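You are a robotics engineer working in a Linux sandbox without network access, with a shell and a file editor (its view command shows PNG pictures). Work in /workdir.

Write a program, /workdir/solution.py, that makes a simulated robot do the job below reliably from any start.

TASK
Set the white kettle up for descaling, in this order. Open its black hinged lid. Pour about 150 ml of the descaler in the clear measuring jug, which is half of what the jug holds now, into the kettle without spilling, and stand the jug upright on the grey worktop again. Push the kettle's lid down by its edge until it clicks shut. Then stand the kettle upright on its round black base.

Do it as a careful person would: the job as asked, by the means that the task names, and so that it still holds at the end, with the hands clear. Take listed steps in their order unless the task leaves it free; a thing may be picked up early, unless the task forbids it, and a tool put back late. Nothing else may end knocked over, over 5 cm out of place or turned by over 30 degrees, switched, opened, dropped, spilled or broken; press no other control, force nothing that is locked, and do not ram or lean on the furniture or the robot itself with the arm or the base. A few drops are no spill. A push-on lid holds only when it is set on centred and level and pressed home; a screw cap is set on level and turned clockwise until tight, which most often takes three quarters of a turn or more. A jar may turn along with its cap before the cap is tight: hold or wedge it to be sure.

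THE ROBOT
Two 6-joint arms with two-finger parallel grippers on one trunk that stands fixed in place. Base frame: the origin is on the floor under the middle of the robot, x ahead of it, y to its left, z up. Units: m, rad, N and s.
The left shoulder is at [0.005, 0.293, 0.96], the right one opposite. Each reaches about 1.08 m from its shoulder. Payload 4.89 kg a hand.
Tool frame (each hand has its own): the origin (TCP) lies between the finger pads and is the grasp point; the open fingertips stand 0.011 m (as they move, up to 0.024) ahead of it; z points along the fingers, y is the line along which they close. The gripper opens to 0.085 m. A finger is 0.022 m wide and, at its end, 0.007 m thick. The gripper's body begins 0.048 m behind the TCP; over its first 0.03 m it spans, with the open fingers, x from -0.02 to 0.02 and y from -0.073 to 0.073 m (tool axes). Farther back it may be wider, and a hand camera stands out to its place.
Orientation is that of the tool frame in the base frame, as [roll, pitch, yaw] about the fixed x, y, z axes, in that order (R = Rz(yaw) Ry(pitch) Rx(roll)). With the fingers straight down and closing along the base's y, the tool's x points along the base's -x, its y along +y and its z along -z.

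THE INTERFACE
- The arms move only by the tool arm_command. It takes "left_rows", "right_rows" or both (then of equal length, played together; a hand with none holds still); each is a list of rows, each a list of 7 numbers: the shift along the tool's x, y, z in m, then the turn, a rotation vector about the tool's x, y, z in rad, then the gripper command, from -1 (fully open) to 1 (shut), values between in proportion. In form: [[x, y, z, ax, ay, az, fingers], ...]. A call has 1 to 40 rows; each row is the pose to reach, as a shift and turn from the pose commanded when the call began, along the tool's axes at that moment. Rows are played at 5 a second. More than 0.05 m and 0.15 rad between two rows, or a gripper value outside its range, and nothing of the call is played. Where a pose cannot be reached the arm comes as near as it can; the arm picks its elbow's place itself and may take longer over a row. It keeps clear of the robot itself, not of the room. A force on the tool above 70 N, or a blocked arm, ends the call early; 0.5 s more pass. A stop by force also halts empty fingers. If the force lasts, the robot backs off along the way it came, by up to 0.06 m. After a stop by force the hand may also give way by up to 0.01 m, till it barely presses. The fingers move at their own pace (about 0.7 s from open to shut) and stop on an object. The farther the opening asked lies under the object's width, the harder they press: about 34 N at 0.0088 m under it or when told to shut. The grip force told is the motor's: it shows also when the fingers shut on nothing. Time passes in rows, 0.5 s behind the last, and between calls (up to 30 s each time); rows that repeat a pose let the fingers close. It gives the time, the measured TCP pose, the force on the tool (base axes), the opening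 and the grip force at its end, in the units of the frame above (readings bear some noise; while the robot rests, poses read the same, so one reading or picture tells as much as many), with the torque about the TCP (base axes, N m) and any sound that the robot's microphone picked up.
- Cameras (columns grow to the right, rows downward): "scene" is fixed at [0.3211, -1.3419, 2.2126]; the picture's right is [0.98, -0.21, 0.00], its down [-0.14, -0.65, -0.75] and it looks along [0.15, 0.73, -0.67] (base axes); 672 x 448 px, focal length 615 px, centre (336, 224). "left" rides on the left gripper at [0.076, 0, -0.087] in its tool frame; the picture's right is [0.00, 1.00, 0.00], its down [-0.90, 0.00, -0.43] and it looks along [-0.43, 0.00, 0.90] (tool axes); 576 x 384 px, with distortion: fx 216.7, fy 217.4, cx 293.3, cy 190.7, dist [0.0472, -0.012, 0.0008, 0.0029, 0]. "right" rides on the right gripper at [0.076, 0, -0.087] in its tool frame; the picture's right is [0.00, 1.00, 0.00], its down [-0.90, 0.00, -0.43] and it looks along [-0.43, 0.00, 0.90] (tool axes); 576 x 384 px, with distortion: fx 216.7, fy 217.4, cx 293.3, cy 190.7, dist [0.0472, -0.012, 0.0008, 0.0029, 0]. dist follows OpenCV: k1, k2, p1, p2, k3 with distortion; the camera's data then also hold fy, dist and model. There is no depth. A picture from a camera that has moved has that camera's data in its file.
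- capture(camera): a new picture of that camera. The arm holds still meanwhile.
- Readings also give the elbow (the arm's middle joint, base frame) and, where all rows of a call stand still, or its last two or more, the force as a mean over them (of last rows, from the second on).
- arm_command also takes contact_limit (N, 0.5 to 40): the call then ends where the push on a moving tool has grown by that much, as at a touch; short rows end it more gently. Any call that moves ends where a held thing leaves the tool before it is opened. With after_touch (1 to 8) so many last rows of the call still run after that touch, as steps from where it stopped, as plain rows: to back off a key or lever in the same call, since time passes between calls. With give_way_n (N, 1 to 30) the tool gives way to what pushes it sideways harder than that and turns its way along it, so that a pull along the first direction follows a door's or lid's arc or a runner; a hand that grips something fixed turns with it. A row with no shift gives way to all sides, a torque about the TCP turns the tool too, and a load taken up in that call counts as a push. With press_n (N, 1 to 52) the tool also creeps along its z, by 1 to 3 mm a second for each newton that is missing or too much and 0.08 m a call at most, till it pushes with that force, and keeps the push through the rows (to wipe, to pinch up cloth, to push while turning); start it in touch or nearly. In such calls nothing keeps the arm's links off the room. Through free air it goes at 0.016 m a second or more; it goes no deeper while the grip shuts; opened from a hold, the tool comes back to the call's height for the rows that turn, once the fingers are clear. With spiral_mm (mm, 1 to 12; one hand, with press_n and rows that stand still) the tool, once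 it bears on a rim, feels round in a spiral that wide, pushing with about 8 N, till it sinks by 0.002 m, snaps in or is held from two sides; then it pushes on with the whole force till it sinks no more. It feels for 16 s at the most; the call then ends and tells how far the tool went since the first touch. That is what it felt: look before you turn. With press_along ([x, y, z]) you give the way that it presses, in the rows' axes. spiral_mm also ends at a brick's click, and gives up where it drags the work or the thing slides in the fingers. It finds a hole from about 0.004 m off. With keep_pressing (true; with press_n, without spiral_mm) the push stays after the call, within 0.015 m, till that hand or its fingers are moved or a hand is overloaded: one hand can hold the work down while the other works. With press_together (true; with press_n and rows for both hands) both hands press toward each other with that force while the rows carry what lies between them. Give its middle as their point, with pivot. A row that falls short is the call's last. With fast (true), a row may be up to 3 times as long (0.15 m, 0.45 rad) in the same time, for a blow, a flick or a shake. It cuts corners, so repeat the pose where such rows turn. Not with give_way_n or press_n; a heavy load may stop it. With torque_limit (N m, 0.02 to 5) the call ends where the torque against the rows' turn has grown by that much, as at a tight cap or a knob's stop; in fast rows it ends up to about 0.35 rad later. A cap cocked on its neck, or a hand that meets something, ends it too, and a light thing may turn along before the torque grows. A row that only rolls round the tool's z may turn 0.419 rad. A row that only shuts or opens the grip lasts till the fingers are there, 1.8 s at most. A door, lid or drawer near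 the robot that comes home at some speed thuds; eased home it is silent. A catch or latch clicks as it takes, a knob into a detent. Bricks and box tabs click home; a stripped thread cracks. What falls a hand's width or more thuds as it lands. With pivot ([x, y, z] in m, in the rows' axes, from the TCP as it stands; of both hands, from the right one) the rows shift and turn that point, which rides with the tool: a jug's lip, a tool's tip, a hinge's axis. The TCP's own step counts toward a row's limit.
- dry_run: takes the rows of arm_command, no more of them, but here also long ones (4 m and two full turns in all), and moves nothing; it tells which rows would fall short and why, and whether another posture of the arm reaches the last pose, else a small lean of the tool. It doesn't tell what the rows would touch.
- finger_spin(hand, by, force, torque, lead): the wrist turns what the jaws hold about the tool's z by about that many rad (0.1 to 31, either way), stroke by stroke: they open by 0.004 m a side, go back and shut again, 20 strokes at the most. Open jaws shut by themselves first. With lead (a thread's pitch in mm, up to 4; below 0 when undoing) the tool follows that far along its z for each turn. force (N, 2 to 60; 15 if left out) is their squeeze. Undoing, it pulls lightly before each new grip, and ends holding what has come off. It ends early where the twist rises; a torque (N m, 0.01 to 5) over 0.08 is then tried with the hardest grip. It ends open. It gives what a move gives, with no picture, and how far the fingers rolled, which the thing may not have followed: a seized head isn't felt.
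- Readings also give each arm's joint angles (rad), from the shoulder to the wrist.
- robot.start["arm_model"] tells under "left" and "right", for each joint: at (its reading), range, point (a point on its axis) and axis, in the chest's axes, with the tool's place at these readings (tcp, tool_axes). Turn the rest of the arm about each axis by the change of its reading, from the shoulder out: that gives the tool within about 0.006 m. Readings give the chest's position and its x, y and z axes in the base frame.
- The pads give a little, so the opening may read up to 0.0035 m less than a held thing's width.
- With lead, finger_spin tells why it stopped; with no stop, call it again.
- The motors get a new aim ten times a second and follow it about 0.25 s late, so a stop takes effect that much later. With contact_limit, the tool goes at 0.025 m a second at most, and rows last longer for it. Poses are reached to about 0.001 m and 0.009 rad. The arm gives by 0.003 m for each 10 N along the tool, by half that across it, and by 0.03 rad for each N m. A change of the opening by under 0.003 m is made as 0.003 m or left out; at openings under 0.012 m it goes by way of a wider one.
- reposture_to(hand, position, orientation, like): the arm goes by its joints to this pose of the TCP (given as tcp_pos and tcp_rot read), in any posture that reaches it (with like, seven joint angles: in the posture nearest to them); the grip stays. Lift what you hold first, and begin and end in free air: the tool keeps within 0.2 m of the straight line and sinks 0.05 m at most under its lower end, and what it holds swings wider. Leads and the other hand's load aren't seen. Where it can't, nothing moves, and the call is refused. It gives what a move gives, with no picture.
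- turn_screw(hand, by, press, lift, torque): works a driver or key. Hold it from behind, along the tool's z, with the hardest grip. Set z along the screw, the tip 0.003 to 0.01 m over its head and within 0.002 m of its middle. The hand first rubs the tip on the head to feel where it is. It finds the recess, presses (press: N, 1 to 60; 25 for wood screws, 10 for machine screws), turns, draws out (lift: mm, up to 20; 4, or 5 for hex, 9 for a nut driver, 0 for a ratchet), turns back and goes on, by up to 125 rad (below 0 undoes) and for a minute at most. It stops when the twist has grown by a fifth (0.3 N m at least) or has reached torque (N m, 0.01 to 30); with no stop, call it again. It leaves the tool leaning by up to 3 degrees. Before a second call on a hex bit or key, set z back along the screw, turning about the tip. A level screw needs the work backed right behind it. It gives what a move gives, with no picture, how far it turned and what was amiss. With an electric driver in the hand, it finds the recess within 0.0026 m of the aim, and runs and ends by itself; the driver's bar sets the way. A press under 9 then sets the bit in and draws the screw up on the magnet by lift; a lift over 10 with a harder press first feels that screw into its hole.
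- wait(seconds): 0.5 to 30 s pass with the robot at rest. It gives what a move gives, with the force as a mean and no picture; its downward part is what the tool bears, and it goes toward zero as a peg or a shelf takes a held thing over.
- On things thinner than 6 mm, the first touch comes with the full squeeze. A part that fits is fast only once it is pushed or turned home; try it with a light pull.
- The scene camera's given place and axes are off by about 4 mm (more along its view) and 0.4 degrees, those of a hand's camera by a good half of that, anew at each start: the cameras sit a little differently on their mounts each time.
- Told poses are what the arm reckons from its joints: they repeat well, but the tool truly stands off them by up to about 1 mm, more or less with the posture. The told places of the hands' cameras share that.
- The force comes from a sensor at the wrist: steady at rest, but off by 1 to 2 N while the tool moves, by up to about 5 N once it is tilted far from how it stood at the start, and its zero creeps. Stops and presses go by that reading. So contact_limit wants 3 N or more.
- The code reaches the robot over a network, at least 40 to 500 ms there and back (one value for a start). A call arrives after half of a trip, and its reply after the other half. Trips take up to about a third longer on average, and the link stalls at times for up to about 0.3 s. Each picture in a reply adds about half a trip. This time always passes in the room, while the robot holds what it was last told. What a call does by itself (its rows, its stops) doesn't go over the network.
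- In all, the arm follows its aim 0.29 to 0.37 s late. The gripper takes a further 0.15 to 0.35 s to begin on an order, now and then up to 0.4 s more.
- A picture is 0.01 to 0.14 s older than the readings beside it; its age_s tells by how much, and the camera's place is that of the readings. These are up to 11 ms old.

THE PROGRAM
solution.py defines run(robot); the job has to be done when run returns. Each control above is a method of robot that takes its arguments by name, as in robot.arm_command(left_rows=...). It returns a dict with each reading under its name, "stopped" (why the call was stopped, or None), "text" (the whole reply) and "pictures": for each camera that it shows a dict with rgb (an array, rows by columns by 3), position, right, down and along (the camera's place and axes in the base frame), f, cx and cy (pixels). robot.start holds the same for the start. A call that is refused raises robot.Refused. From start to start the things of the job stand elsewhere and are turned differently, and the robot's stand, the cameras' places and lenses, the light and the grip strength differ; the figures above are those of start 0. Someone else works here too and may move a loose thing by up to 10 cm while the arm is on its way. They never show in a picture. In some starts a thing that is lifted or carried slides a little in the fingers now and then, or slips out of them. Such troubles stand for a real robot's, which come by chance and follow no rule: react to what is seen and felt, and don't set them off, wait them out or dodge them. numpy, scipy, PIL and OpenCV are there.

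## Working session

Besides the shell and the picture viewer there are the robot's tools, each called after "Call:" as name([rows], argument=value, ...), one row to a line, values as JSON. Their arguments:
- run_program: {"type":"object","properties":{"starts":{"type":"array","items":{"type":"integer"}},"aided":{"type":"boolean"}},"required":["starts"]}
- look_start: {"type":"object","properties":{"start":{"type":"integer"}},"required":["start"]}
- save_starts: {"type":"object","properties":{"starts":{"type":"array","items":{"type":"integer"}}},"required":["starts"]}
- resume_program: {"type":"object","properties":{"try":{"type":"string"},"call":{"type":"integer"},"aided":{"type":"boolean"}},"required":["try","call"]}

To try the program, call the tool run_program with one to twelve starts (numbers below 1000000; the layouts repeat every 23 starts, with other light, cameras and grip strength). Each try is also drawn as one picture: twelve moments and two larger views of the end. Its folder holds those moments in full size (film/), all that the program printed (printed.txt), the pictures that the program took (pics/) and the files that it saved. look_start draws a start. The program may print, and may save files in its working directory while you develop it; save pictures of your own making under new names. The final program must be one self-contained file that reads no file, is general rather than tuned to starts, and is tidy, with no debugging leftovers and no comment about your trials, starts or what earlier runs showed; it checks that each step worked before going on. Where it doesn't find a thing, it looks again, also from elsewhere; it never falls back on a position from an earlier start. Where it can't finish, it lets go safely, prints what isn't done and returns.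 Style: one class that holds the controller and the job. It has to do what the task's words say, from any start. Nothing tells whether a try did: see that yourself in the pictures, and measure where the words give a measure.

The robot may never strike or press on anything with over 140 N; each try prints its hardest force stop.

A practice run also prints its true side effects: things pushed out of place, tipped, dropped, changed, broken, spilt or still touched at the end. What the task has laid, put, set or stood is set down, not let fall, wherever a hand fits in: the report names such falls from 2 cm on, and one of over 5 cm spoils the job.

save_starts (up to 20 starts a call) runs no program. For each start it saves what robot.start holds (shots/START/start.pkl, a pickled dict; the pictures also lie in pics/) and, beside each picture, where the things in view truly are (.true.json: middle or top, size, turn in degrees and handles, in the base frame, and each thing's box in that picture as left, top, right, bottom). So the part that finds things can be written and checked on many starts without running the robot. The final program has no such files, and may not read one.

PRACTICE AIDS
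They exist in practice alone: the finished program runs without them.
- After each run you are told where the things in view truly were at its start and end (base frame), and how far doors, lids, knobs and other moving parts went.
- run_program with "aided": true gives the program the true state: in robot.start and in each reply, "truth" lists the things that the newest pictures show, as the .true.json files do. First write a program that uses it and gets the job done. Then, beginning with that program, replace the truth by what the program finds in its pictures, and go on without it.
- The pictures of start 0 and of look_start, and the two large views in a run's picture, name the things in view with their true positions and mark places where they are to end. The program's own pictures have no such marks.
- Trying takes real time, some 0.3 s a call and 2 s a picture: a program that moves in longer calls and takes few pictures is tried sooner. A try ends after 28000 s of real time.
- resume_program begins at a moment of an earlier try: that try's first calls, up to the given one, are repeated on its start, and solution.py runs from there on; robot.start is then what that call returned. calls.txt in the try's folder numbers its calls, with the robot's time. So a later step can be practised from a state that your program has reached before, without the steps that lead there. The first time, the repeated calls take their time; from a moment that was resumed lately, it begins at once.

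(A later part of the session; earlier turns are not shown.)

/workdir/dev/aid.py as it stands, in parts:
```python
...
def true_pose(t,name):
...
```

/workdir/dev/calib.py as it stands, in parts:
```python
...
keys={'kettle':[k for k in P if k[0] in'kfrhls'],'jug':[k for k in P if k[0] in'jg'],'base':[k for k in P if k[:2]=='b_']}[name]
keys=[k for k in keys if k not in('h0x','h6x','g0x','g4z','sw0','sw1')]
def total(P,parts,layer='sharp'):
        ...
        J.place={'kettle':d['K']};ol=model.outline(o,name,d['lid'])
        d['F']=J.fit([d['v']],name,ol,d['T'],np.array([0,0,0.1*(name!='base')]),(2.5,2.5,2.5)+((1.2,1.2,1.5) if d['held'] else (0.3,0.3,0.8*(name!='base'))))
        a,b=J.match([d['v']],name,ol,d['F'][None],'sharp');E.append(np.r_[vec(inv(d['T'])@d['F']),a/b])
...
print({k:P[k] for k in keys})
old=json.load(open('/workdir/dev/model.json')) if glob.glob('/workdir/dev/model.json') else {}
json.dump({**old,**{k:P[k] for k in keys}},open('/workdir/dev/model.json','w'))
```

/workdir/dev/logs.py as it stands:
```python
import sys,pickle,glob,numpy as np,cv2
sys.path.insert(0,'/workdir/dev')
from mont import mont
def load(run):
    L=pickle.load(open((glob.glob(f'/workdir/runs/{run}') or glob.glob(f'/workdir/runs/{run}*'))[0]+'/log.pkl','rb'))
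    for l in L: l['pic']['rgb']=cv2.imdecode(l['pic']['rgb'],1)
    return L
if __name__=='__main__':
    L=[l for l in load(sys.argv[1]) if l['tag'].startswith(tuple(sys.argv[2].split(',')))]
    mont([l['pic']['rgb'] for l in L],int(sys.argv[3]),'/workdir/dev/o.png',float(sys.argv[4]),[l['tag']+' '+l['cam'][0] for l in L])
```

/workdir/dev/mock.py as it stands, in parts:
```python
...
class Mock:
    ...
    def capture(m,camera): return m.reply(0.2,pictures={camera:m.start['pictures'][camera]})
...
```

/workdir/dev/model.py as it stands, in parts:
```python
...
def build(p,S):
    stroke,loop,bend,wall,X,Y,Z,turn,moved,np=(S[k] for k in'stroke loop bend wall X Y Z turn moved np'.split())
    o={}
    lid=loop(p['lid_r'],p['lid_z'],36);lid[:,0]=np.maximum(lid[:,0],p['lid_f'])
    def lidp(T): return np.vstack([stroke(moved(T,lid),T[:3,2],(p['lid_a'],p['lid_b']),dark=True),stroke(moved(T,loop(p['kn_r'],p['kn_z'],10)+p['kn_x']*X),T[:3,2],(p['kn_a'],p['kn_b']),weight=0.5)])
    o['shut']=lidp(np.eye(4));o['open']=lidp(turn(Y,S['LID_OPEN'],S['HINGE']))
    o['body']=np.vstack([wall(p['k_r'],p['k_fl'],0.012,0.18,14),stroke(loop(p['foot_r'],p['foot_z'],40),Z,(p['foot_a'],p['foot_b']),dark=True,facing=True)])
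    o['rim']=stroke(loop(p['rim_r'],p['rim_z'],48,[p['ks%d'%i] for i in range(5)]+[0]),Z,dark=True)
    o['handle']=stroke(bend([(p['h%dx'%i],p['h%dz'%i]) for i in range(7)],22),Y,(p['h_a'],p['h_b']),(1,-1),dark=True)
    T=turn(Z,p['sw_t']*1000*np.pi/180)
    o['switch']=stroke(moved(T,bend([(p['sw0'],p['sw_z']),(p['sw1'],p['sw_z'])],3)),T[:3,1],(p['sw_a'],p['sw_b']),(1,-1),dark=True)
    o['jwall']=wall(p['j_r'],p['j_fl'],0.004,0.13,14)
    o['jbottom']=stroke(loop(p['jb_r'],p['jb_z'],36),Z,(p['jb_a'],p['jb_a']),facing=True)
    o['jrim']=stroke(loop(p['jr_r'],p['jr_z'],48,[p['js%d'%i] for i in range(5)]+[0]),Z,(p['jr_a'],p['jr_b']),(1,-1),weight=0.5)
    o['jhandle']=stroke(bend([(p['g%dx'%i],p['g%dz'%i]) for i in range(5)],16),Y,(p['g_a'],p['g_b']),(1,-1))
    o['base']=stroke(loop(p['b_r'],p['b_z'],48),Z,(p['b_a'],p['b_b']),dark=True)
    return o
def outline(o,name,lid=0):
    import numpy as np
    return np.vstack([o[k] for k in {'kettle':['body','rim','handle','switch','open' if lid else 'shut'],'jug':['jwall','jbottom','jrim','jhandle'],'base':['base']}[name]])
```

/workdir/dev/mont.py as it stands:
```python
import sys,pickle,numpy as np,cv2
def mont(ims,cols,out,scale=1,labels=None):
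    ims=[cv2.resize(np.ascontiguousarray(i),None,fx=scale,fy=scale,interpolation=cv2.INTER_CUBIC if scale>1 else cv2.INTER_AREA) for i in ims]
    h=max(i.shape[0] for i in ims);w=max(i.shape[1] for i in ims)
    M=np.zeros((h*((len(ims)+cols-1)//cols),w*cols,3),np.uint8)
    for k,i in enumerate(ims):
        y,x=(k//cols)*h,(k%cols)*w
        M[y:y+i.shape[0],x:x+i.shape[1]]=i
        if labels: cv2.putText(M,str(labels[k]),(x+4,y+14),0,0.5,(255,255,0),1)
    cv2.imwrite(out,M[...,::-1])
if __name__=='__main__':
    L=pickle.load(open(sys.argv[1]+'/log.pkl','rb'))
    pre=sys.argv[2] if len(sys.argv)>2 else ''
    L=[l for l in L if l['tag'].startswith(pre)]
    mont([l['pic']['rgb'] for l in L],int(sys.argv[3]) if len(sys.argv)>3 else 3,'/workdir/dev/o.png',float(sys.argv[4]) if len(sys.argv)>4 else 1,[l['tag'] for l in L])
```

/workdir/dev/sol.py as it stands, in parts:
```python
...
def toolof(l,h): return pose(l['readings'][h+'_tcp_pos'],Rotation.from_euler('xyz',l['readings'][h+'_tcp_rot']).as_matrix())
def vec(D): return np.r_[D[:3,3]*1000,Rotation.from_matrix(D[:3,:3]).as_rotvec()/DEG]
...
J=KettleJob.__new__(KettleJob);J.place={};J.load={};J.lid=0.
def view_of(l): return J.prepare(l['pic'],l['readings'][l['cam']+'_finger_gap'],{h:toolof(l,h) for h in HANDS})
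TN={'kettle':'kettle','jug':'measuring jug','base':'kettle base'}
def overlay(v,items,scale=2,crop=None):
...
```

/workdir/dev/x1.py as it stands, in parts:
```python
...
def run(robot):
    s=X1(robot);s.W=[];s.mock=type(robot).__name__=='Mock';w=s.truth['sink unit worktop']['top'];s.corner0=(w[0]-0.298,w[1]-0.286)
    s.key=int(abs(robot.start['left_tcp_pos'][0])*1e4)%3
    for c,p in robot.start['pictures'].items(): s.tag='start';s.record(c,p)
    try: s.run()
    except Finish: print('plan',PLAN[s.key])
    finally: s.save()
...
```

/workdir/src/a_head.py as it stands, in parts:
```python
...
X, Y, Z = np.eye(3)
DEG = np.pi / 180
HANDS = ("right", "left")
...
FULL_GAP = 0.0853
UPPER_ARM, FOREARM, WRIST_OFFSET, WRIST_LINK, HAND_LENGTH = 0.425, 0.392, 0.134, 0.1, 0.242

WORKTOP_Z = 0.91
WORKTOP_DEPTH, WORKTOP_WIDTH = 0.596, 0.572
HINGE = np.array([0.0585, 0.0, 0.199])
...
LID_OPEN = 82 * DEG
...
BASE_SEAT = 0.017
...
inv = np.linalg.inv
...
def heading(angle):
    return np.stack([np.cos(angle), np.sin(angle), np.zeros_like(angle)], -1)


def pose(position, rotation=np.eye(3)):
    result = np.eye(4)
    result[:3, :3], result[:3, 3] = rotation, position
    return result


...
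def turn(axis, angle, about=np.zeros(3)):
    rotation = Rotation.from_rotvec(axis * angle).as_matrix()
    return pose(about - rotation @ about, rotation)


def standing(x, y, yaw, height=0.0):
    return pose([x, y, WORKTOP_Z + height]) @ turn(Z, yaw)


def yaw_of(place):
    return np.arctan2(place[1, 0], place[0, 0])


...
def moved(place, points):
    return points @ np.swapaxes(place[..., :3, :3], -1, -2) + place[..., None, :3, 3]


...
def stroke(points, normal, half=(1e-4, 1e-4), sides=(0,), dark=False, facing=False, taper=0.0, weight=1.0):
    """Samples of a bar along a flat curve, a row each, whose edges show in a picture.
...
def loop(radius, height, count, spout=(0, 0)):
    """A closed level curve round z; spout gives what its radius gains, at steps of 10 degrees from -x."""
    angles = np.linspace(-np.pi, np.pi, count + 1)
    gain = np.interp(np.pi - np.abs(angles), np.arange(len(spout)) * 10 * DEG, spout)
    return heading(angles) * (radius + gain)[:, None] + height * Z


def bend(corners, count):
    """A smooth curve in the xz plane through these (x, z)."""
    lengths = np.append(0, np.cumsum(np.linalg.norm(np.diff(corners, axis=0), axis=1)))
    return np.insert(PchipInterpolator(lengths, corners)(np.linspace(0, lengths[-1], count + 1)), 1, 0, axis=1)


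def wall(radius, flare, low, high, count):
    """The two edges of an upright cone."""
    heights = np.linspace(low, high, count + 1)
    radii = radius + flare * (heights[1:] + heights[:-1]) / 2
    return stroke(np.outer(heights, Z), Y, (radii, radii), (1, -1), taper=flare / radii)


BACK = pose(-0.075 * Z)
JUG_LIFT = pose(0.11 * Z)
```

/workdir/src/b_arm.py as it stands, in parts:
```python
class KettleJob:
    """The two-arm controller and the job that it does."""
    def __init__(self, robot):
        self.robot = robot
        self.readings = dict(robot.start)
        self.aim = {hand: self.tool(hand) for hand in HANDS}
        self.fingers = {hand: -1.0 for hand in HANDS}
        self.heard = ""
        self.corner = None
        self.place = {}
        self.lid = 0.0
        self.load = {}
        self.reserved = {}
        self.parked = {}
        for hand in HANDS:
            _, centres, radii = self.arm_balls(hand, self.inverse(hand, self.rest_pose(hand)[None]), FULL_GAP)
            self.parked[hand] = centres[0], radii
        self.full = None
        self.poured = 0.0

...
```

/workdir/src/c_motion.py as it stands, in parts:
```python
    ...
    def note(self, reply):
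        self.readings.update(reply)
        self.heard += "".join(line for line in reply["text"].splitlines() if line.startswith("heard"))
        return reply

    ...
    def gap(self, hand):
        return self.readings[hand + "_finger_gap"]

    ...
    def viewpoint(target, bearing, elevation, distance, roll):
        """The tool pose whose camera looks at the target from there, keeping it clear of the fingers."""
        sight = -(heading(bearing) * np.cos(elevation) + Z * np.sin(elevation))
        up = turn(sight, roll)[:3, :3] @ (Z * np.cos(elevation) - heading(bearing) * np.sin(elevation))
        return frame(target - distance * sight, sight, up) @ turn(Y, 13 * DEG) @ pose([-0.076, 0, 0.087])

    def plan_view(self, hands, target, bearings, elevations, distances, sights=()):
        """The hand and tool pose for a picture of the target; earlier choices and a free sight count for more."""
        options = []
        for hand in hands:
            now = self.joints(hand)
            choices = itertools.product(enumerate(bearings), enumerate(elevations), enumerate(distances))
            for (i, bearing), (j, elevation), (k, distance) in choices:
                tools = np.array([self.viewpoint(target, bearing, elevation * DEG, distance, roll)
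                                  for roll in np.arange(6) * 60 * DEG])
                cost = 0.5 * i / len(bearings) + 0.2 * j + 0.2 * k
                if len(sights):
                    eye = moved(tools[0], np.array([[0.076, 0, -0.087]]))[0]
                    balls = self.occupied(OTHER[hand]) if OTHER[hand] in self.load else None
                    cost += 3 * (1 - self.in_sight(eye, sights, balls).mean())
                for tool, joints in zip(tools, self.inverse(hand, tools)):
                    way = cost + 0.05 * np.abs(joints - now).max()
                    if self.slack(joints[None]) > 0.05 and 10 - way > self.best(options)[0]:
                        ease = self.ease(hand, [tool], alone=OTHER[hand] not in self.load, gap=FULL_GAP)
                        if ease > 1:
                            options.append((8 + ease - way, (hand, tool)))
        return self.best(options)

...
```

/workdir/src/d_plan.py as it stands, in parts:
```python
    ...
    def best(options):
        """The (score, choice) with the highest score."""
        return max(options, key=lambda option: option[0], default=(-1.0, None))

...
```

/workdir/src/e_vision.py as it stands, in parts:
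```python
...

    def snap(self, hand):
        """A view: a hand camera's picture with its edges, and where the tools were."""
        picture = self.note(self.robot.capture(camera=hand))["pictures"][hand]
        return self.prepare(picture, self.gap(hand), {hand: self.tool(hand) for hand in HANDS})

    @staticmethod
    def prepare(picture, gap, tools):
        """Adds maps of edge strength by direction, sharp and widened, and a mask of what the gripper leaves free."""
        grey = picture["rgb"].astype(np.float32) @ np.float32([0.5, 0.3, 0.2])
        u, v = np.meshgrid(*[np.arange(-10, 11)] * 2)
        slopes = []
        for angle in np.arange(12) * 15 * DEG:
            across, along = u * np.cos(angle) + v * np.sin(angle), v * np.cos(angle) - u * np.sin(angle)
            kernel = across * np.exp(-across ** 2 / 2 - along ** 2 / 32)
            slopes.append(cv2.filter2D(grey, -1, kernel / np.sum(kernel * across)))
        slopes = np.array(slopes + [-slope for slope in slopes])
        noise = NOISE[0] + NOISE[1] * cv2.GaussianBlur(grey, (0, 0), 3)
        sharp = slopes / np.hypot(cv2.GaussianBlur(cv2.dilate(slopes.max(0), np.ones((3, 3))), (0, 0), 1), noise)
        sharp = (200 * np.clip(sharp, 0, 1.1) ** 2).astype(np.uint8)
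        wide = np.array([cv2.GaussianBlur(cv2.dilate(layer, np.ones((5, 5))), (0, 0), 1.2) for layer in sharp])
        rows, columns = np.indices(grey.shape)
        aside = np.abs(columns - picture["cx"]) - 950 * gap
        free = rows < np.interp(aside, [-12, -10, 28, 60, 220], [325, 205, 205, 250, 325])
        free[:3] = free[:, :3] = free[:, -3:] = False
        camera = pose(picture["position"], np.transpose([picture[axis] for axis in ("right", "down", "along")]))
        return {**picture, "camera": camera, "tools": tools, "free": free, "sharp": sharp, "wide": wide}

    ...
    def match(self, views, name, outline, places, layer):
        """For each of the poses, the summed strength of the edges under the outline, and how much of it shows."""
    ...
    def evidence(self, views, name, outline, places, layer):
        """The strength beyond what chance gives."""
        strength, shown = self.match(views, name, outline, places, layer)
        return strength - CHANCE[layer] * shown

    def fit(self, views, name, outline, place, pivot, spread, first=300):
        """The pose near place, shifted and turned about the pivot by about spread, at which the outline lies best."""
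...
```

```bash
cd /workdir; python3 - <<'E'
p='src/e_vision.py';s=open(p).read()
a=s.index("    def snap");b=s.index("    @staticmethod\n    def prepare")
s=s[:a]+'''    def snap(self, hand):
        """A view: a hand camera's picture with its edges, and where the tools were."""
        view = self.prepare(self.note(self.robot.capture(camera=hand))["pictures"][hand], self.gap(hand))
        return {**view, "camera": view["camera"] @ self.mount[hand], "tools": {side: self.tool(side) for side in HANDS}}

    def find_mount(self, hand, picture):
        """How a camera sits off its told place, going by the open fingers in its picture."""
        view, tool = self.prepare(picture, FULL_GAP), self.tool(hand)
        view["free"][3:-3, 3:-3] = True
        seen = self.fit([view], "gripper", FINGERS, tool, CAMERA, (3, 2.5, 3.5, 0.15, 0.15, 0.15), 800)
        return inv(view["camera"]) @ tool @ inv(seen) @ view["camera"]

'''+s[b:]
s=s.replace("def prepare(picture, gap, tools):","def prepare(picture, gap):").replace('"camera": camera, "tools": tools,','"camera": camera,')
open(p,'w').write(s)
p='src/a_head.py';s=open(p).read()
s=s.replace("WORKTOP_Z = 0.91","CAMERA = np.array([0.076, 0.0, -0.087])\n\nWORKTOP_Z = 0.91").replace("0.1, 0.242\n\nCAMERA","0.1, 0.242\nCAMERA")
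s=s.replace("JUG_LIFT = pose(0.11 * Z)\n","""JUG_LIFT = pose(0.11 * Z)

FINGERS = np.vstack([stroke(np.linspace((x, sign * y1, z1), (x, sign * y2, z2), 6) / 1000, X, sides=(1,))
                     for sign in (1, -1) for x, y1, z1, y2, z2 in [
                         (11.7, 72.9, -51.6, 74.2, -40), (11.7, 72.7, -35.8, 68.8, -34.2), (5.2, 68.5, -31.8, 62.7, -29.6),
                         (4.2, 58.3, -19.8, 58.2, 1.8), (-12.8, 43.6, 9.2, 43.7, -23.9), (17.7, 29.9, -48.4, 20.6, -59.3),
                         (18.2, 12.9, -53, 7.6, -53.1), (9.2, 49.5, 9.7, 44.9, 9.7)]])
""")
open(p,'w').write(s)
p='src/b_arm.py';s=open(p).read()
s=s.replace("        self.full = None\n","        self.mount = {hand: self.find_mount(hand, robot.start[\"pictures\"][hand]) for hand in HANDS}\n        self.full = None\n")
open(p,'w').write(s)
p='src/c_motion.py';s=open(p).read()
s=s.replace("pose([-0.076, 0, 0.087])","pose(-CAMERA)").replace("moved(tools[0], np.array([[0.076, 0, -0.087]]))[0]","moved(tools[0], CAMERA[None])[0]")
open(p,'w').write(s)
p='dev/sol.py';s=open(p).read()
s=s.replace('''def view_of(l): return J.prepare(l['pic'],l['readings'][l['cam']+'_finger_gap'],{h:toolof(l,h) for h in HANDS})''','''import os
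_load=load
def load(run):
    L=_load(run);f='/tmp/mount_%s.pkl'%run.split('start')[-1]
    if not os.path.exists(f):
        K=KettleJob.__new__(KettleJob);K.place={};K.load={};M={}
        for l in L[:3]:
            if l['cam'] in HANDS: K.readings=l['readings'];M[l['cam']]=K.find_mount(l['cam'],l['pic'])
        pickle.dump(M,open(f,'wb'))
    M=pickle.load(open(f,'rb'))
    for l in L: l['mount']=M.get(l['cam']);l['run']=run
    return L
def view_of(l):
    v=J.prepare(l['pic'],l['readings'][l['cam']+'_finger_gap']);return {**v,'camera':v['camera']@l['mount'],'tools':{h:toolof(l,h) for h in HANDS}}
def runs(pat): return [r.split('/')[-2] for r in sorted(glob.glob('/workdir/runs/'+pat+'/log.pkl'))]''')
open(p,'w').write(s)
E
python3 -c "
import sys;sys.path.insert(0,'/workdir/dev')
from sol import *
for r in runs('018*'): load(r)"
sed -i 's/(2.5,2.5,2.5)+/(1.5,1.5,1.5)+/' dev/calib.py
export OMP_NUM_THREADS=1; (python3 dev/calib.py kettle 5) > /tmp/k.txt 2>&1 & (python3 dev/calib.py base 7; python3 dev/calib.py jug 5) > /tmp/j.txt 2>&1; wait; tail -3 /tmp/k.txt; grep -v "^[0-3] mean" /tmp/j.txt
```

```text
4 mean [-0.01  0.08  0.04  0.18 -0.32  0.03  0.45] sd [1.75 1.68 3.01 0.31 0.28 0.56 0.07]
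4 mean [-0.41 -2.94 -2.55 -1.07  0.12  1.6   0.42] sd [1.74 0.51 1.53 0.41 0.5  0.63 0.04]
{'k_r': 0.078, 'k_fl': -0.104, 'foot_r': 0.0774, 'foot_z': 0.0042, 'foot_a': 0.003, 'foot_b': 0.005, 'rim_r': 0.0575, 'rim_z': 0.197, 'ks0': 0.0244, 'ks1': 0.0172, 'ks2': 0.006, 'ks3': 0.0027, 'ks4': 0.002, 'h0z': 0.1794, 'h1x': 0.0969, 'h1z': 0.1801, 'h2x': 0.1175, 'h2z': 0.1601, 'h3x': 0.1202, 'h3z': 0.1123, 'h4x': 0.1224, 'h4z': 0.0713, 'h5x': 0.1024, 'h5z': 0.0466, 'h6z': 0.042, 'h_a': 0.0108, 'h_b': 0.0109, 'lid_r': 0.051, 'lid_z': 0.2, 'lid_a': 0.0054, 'lid_b': 0.0054, 'lid_f': -0.0389, 'kn_x': -0.0143, 'kn_r': 0.0039, 'kn_z': 0.2245, 'kn_a': 0.0047, 'kn_b': 0.0044, 'sw_z': 0.0237, 'sw_t': -0.0614, 'sw_a': 0.0042, 'sw_b': 0.0132}
70 0
4 mean [-0.12 -0.04 -0.02  0.04 -0.05  0.    0.69] sd [1.06 1.28 1.16 0.08 0.16 0.   0.21]
5 mean [-0.12 -0.04 -0.02  0.04 -0.05  0.    0.69] sd [1.06 1.28 1.16 0.08 0.16 0.   0.21]
6 mean [-0.12 -0.04 -0.02  0.04 -0.05  0.    0.69] sd [1.06 1.28 1.16 0.08 0.16 0.   0.21]
{'b_r': 0.0858, 'b_z': 0.012, 'b_a': 0.0052, 'b_b': 0.0128}
88 45
4 mean [-0.05  0.15 -0.16  0.06 -0.03  0.15  0.55] sd [0.85 0.83 0.52 0.21 0.16 0.77 0.04]
4 mean [ 0.01 -0.44 -0.36 -0.33 -0.06  0.34  0.56] sd [0.96 1.39 0.88 0.99 0.42 1.12 0.08]
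{'j_r': 0.05, 'j_fl': 0.069, 'jb_r': 0.0486, 'jb_z': 0.0028, 'jb_a': 0.002, 'jr_r': 0.059, 'jr_z': 0.145, 'jr_a': 0.001, 'jr_b': 0.0004, 'js0': 0.0115, 'js1': 0.0088, 'js2': 0.0022, 'js3': 0.0005, 'js4': -0.0003, 'g0z': 0.1352, 'g1x': 0.0792, 'g1z': 0.1361, 'g2x': 0.091, 'g2z': 0.1292, 'g3x': 0.0954, 'g3z': 0.1197, 'g4x': 0.0922, 'g_a': 0.006, 'g_b': 0.0098}
```

```bash
cd /workdir; python3 - <<'E'
import sys;sys.path.insert(0,'/workdir/dev')
from sol import *
o=model.build(model.P,globals());ims=[]
for r,i in [('018_start0',7),('018_start0',8),('018_start0',18),('018_start3',7),('018_start3',18),('018_start3',11)]:
    l=load(r)[i];v=view_of(l);K=true_pose(l['truth'],'kettle');ol=model.outline(o,'kettle',l['truth']['kettle lid']['now']>40)
    F=J.fit([v],'kettle',ol,K,0.1*Z,(1.5,1.5,1.5,.3,.3,.8));print(vec(inv(K)@F).round(1))
    ims.append(overlay(v,[('kettle',ol,K)],2.8 if i!=18 or r[-1]=='0' else 1.6,(600,600)))
mont(ims,3,'/workdir/dev/o.png',1)
E
```

```text
[-2.5 -1.   2.6  0.5 -0.4 -0. ]
[-3.   3.1  4.6  0.7 -0.4 -0.1]
[-3.7  2.2 -2.   0.   0.4  1.8]
[ 0.4 -0.6 -1.   0.4 -0.3  0.5]
[ 0.8 -2.5 -1.5 -0.3 -0.6  0. ]
[-1.5  1.7  0.1  0.3  0.1 -0.4]
```

View /workdir/dev/o.png

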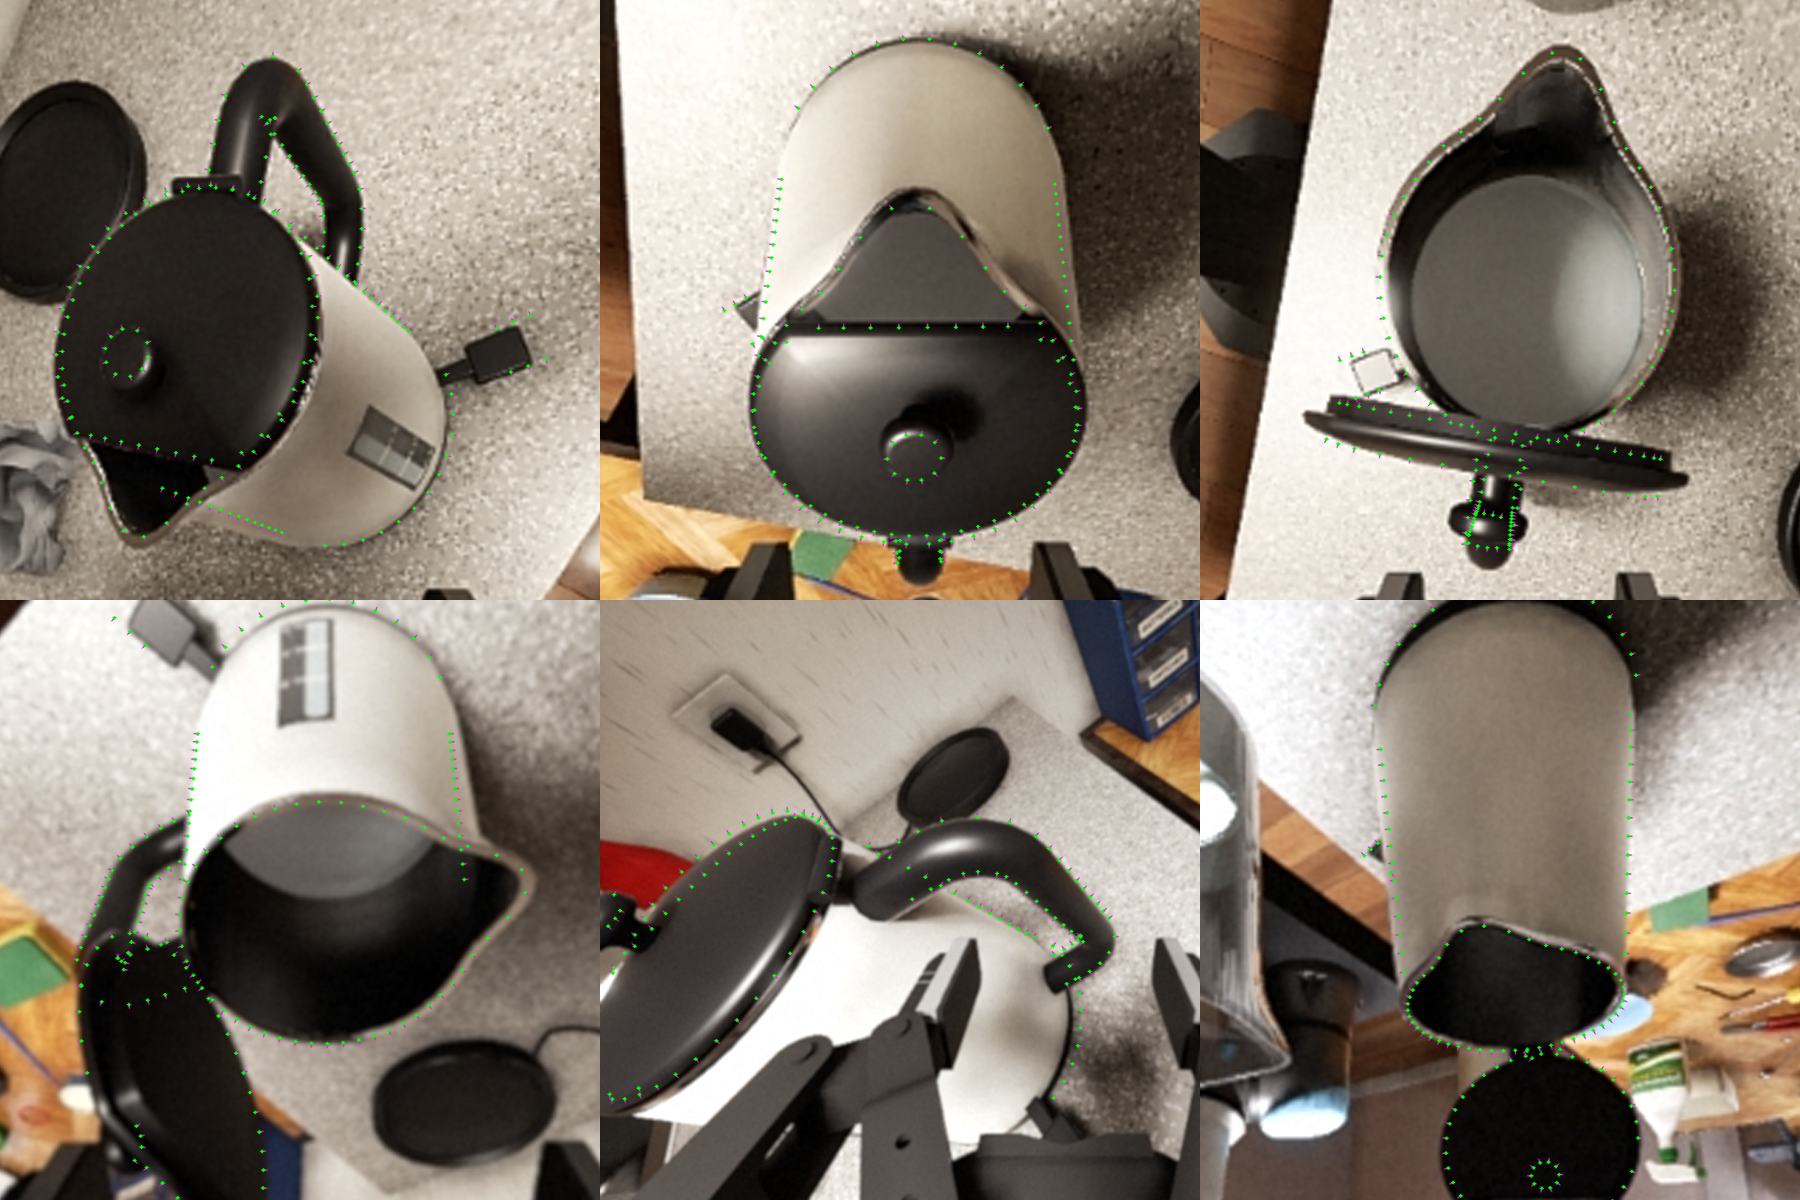

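```bash
cd /workdir; python3 - <<'E'
import json
P=json.load(open('dev/model.json'))
P.update(k_r=0.0785,k_fl=-0.09,foot_r=0.077,foot_z=0.0055,foot_a=0.0015,foot_b=0.0055,rim_r=0.059,rim_z=0.196,rim_a=0.002,ks0=0.023,ks1=0.018,ks2=0.008,ks3=0.003,ks4=0.001,lid_r=0.053,lid_z=0.2005,lid_a=0.005,lid_b=0.003,lid_f=-0.04,kn_x=-0.016,kn_r=0.0075,kn_z=0.2235,kn_a=0.004,kn_b=0.004,sw0=0.104,sw1=0.126,sw_z=0.023,sw_a=0.003,sw_b=0.011,h4x=0.1225,h4z=0.062,h5x=0.112,h5z=0.048,h6x=0.082,h6z=0.043)
json.dump(P,open('dev/model.json','w'))
s=open('dev/model.py').read()
s=s.replace("(p['foot_a'],p['foot_b']),dark=True,facing=True)","(p['foot_a'],p['foot_b']),(1,-1),dark=True,facing=True,weight=0.7)").replace("[0]),Z,dark=True)","[0]),Z,(p['rim_a'],p['rim_a']),dark=True)")
open('dev/model.py','w').write(s)
s=open('dev/calib.py').read()
s=s.replace("'sw0','sw1')","'sw0','sw1','kn_x','kn_r','kn_a','jr_b')").replace("(1.5,1.5,1.5)+","((1.5,1.5,1.5) if it==rounds-1 else (.5,.5,.3))+").replace("(0.3,0.3,0.8*","(0.12,0.12,0.6*")
open('dev/calib.py','w').write(s)
E
export OMP_NUM_THREADS=1; python3 dev/calib.py kettle 5 | grep -v "^[0-2] mean"
```

```text
62 4
3 mean [-0.2  -0.02 -0.06  0.01 -0.    0.03  0.4 ] sd [0.58 0.53 0.22 0.08 0.11 0.39 0.09]
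3 mean [-0.57 -1.49 -0.14 -0.65  0.07  1.21  0.38] sd [1.49 1.68 0.19 1.18 0.8  1.04 0.04]
4 mean [-0.56  0.17 -0.45  0.   -0.    0.04  0.42] sd [1.32 1.2  1.59 0.08 0.08 0.51 0.07]
4 mean [-0.68 -1.34 -0.48 -0.63 -0.    1.13  0.41] sd [1.31 1.51 0.47 1.14 0.86 0.62 0.02]
{'k_r': 0.0777, 'k_fl': -0.102, 'foot_r': 0.0796, 'foot_z': 0.0092, 'foot_a': 0.0023, 'foot_b': 0.0059, 'rim_r': 0.0578, 'rim_z': 0.1953, 'ks0': 0.0254, 'ks1': 0.0172, 'ks2': 0.0061, 'ks3': 0.003, 'ks4': 0.0022, 'h0z': 0.1775, 'h1x': 0.0952, 'h1z': 0.1788, 'h2x': 0.1168, 'h2z': 0.1599, 'h3x': 0.1199, 'h3z': 0.1193, 'h4x': 0.1223, 'h4z': 0.069, 'h5x': 0.1106, 'h5z': 0.0484, 'h6z': 0.0399, 'h_a': 0.011, 'h_b': 0.0111, 'lid_r': 0.052, 'lid_z': 0.1983, 'lid_a': 0.0063, 'lid_b': 0.003, 'lid_f': -0.0396, 'kn_z': 0.2206, 'kn_b': 0.0042, 'sw_z': 0.0214, 'sw_t': -0.0614, 'sw_a': 0.0049, 'sw_b': 0.0132, 'rim_a': 0.002}
```

```bash
cd /workdir; python3 - <<'E'
p='src/a_head.py';s=open(p).read()
s=s.replace('''BACK = pose(''','''def lid_outline(angle):
    swing, edge = turn(Y, angle, HINGE), np.maximum(loop(0.052, 0.1988, 36), [-0.0396, -1, -1])
    return np.vstack([stroke(moved(swing, edge), swing[:3, 2], (0.006, 0.0032), dark=True),
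                      stroke(moved(swing, loop(0.0075, 0.222, 10) - 0.016 * X), swing[:3, 2], (0.004, 0.004), weight=0.5)])


BACK = pose(''')
s=s.replace('''(9.2, 49.5, 9.7, 44.9, 9.7)]])
''','''(9.2, 49.5, 9.7, 44.9, 9.7)]])
WORKTOP_EDGES = stroke(np.vstack([np.linspace(0.5 * Y, 0 * Y, 40), np.linspace(0.01 * X, 0.45 * X, 36)]), Z, sides=(1,), dark=True)
LID = {angle: lid_outline(angle) for angle in (0.0, LID_OPEN)}
ROUND_PARTS = {
    "kettle": np.vstack([wall(0.078, -0.098, 0.012, 0.18, 14),
                         stroke(loop(0.079, 0.008, 40), Z, (0.002, 0.006), (1, -1), dark=True, facing=True, weight=0.7)]),
    "jug": np.vstack([wall(0.05, 0.069, 0.004, 0.13, 14), stroke(loop(0.0486, 0.0028, 36), Z, (0.002, 0.002), facing=True)]),
    "base": stroke(loop(0.0858, 0.012, 48), Z, (0.0052, 0.0128), dark=True)}
RIMS = {
    "kettle": stroke(loop(0.058, 0.1955, 48, (0.025, 0.017, 0.006, 0.003, 0.002, 0)), Z, (0.002, 0.002), dark=True),
    "jug": stroke(loop(0.059, 0.145, 48, (0.0115, 0.0088, 0.0022, 0.0005, 0)), Z, (0.001, 0.0006), (1, -1), weight=0.5)}
HANDLES = {
    "kettle": np.vstack([
        stroke(bend([(0.066, 0.178), (0.095, 0.179), (0.117, 0.16), (0.12, 0.119), (0.122, 0.069), (0.111, 0.048),
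                     (0.082, 0.04)], 22), Y, (0.011, 0.011), (1, -1), dark=True),
        stroke(np.outer(np.linspace(0.104, 0.126, 4), heading(-61.4 * DEG)) + 0.0214 * Z, Z, (0.013, 0.005), (1, -1), dark=True)]),
    "jug": stroke(bend([(0.062, 0.135), (0.079, 0.136), (0.091, 0.129), (0.0954, 0.12), (0.0925, 0.037)], 16),
                  Y, (0.006, 0.0098), (1, -1))}
''')
open(p,'w').write(s)
E
cat >> src/e_vision.py <<'E'

    @staticmethod
    def outline(name, lid):
        if name == "base":
            return ROUND_PARTS[name]
        return np.vstack([ROUND_PARTS[name], RIMS[name], HANDLES[name]] + [LID[lid]] * (name == "kettle"))

    def likeness(self, views, name, outline, place, least=20):
        """The mean strength of the edges under an outline, marked down where little of it shows."""
        strength, shown = self.match(views, name, outline, place[None], "sharp")
        return strength[0] / max(shown[0], least)

    def peaks(self, views, name, outline, xs, ys, count):
        """The spots on the worktop at which the outline lies best."""
        spots = np.tile(standing(0, 0, 0), (len(xs), len(ys), 1, 1))
        spots[..., 0, 3], spots[..., 1, 3] = xs[:, None], ys
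        scores = np.array([self.evidence(views, name, outline, row, "wide") for row in spots])
        tops = scores == maximum_filter(scores, 5)
        return spots[tops][np.argsort(-scores[tops])[:count]]

    def find_corner(self, views):
        """Finds the worktop's near right corner."""
        spot = self.peaks(views, "worktop", WORKTOP_EDGES, np.arange(0.25, 0.52, 0.007), np.arange(-0.5, -0.14, 0.007), 1)[0]
        spot = self.fit(views, "worktop", WORKTOP_EDGES, spot, 0.2 * (X + Y), (4, 4, 1, 0.1, 0.1, 0.3), 100)
        if self.likeness(views, "worktop", WORKTOP_EDGES, spot) > LIKENESS["worktop"]:
            self.corner = tuple(spot[:2, 3])
        return self.corner is not None

    def search(self, name, views):
        """Looks for a thing all over the worktop, and for the kettle on its base too."""
        xs, ys = (start + np.arange(0.02, 0.62, 0.008) for start in self.corner)
        rough = np.vstack([ROUND_PARTS[name], RIMS[name][RIMS[name][:, 0] > -0.04]]) if name in RIMS else ROUND_PARTS[name]
        spots = list(self.peaks(views, name, rough[::2], xs, ys, 6))
        if name == "kettle" and "base" in self.place:
            spots.append(pose(BASE_SEAT * Z) @ self.place["base"])
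        turns = np.array([turn(Z, yaw * DEG) for yaw in range(0, 360, 6)])
        guesses = []
        for spot, lid in itertools.product(spots, LID if name == "kettle" else [0.0]):
            scores = self.evidence(views, name, self.outline(name, lid), spot @ turns, "wide")
            guesses.append((scores.max(), spot @ turns[scores.argmax()], lid))
        options = []
        for _, place, lid in sorted(guesses, key=lambda guess: -guess[0])[:3]:
            place = self.fit(views, name, self.outline(name, lid), place, 0.1 * Z, (4, 4, 1, 0.1, 0.1, 4), 150)
            options.append((self.evidence(views, name, self.outline(name, lid), place[None], "sharp")[0], (place, lid)))
        place, lid = self.best(options)[1]
        self.debug = options
        if self.likeness(views, name, self.outline(name, lid), place, 60) < LIKENESS[name]:
            return False
        self.place[name] = self.settled(place)
        self.lid = lid if name == "kettle" else self.lid
        return True

    @staticmethod
    def settled(place):
        """The upright pose on the worktop, or on the base, that is meant by this one."""
        middle = moved(place, 0.1 * Z[None])[0]
        return standing(*middle[:2], yaw_of(place), BASE_SEAT * (place[2, 3] > WORKTOP_Z + BASE_SEAT / 2))
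E
sed -i 's/^NOISE = /LIKENESS = {"worktop": 0.3, "kettle": 0.28, "jug": 0.36, "base": 0.35}\nNOISE = /' src/a_head.py
cat > dev/tsearch.py <<'E'
import sys,time;sys.path.insert(0,'/workdir/dev')
from sol import *
for r in [r for p in sys.argv[1:] for r in runs(p)]:
    L=load(r);groups=[];last=-9
    for i,l in enumerate(L):
        if l['tag'].startswith('survey') or (3<=i<=5 and l['tag'].startswith('look')):
            if i==last+1 and len(groups[-1])<3: groups[-1].append(l)
            elif i!=last+1: groups.append([l])
            last=i
    for g in groups:
        if len(g)<3: continue
        V=[view_of(l) for l in g];tr=g[-1]['truth'];J.place={};J.load={};J.corner=None;t=time.time()
        if np.linalg.norm(true_pose(tr,'kettle')[:2,3]-true_pose(tr,'base')[:2,3])<0.05: J.place['base']=true_pose(tr,'base')
        J.find_corner(V);w=L[0]['truth']['sink unit worktop']['top'];c0=np.array([w[0]-.298,w[1]-.286]);out='%s@%d c%s %.2f'%(r[1:3]+'s'+r[9:],g[0]['readings']['time'],np.round((np.array(J.corner or (0,0))-c0)*1000).astype(int),J.likeness(V,'worktop',WORKTOP_EDGES,standing(*(J.corner or c0),0)));J.corner=tuple(c0)
        for n in('kettle','base','jug'):
            if n in [a for a,_ in g[0]['load'].values()]: continue
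            T=true_pose(tr,n);ok=J.search(n,V);e,(F,lid)=J.best(J.debug);d=vec(inv(T)@J.settled(F))
            far=[(e,J.likeness(V,n,J.outline(n,l),G,60)) for e,(G,l) in J.debug if np.linalg.norm(G[:2,3]-T[:2,3])>0.015]
            out+=' | %s%s %.0f %.0f%s q%.2f e%.0f'%(n[0],'' if ok else ' MISS',np.hypot(*d[:2]),d[5]*(n!='base'),' LID!'*int(n=='kettle' and (lid>0)!=(tr['kettle lid']['now']>40)),J.likeness(V,n,J.outline(n,lid),F,60),e)+(' far %.0f/%.2f'%(max(f[0] for f in far),max(f[1] for f in far)) if far else '')
        print(out,'%.0fs'%(time.time()-t),flush=True)
E
export OMP_NUM_THREADS=1; python3 dev/tsearch.py '018*[012]' > /tmp/a.txt 2>&1 & python3 dev/tsearch.py '018*[369]' > /tmp/b.txt 2>&1; wait; cat /tmp/a.txt /tmp/b.txt
```

```text
18s0@4 c[-11  -4] 0.68 | k 3 -0 q0.46 e136 far 28/0.16 | b 0 0 q0.70 e77 far 15/0.33 | j 2 0 q0.48 e102 far 43/0.27 5s
18s0@243 c[-12  -4] 0.73 | k 2 0 q0.46 e129 | b 1 0 q0.62 e40 far 12/0.20 | j 2 1 q0.52 e100 far 40/0.27 5s
18s1@5 c[-13  -4] 0.58 | k 3 1 q0.44 e98 far 26/0.16 | b 0 -0 q0.71 e76 far 14/0.22 | j 1 -1 q0.48 e101 far 34/0.22 5s
18s1@221 c[-13  -2] 0.74 | k 3 1 q0.46 e129 | b 2 -0 q0.58 e35 far 13/0.21 | j 1 -2 q0.48 e111 far 45/0.30 5s
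18s2@6 c[-13  -3] 0.49 | k 2 0 q0.42 e95 far 30/0.17 | b 1 0 q0.68 e68 far 21/0.44 | j 2 -1 q0.51 e122 far 40/0.27 5s
18s2@195 c[-14  -6] 0.36 | k 2 0 q0.38 e94 far 29/0.17 | b 3 0 q0.70 e72 far 16/0.35 | j 2 -1 q0.51 e94 far 48/0.28 5s
18s2@267 c[-13  -6] 0.51 | k 3 -0 q0.50 e141 | b 3 -0 q0.67 e46 far 13/0.21 | j 2 -1 q0.51 e95 far 50/0.29 5s
18s3@5 c[-13  -5] 0.49 | k 1 0 q0.46 e122 far 32/0.19 | b 3 -0 q0.80 e72 far 17/0.25 | j 1 -1 q0.44 e91 far 37/0.23 5s
18s3@229 c[-13  -3] 0.51 | k 2 -1 q0.51 e128 | b 2 -0 q0.64 e38 far 13/0.20 | j 2 -1 q0.44 e94 far 47/0.32 5s
18s6@5 c[-13  -4] 0.73 | k 3 -0 q0.49 e142 far 37/0.20 | b 3 -0 q0.75 e68 far 15/0.28 | j 1 -1 q0.47 e97 far 39/0.24 5s
18s6@197 c[-10 172] 0.32 | k 4 0 q0.32 e87 far 24/0.15 | b 6 -0 q0.79 e81 far 29/0.42 3s
18s6@244 c[-13  -4] 0.78 | k 2 0 q0.40 e107 far 36/0.18 | b 3 0 q0.73 e59 far 16/0.29 | j 1 -0 q0.45 e83 far 38/0.25 5s
18s6@400 c[-10 171] 0.33 | k 3 1 q0.32 e90 far 25/0.16 | b 6 -0 q0.79 e81 far 30/0.45 3s
18s6@447 c[-13  -4] 0.77 | k 2 0 q0.40 e106 far 29/0.17 | b 3 0 q0.73 e59 far 15/0.28 | j 1 -0 q0.45 e83 far 45/0.30 5s
18s6@687 c[-13  -4] 0.73 | k 3 0 q0.42 e122 | b 3 0 q0.61 e36 far 13/0.20 | j 1 -0 q0.50 e111 far 48/0.31 5s
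18s9@4 c[-11  -3] 0.47 | k 2 -0 q0.43 e107 far 42/0.20 | b 0 -0 q0.72 e79 far 21/0.42 | j 1 1 q0.44 e98 far 36/0.25 5s
18s9@230 c[-11  -2] 0.64 | k 2 1 q0.47 e124 far 73/0.32 | b 2 0 q0.65 e43 far 20/0.37 | j 1 -0 q0.45 e84 far 46/0.31 5s
```

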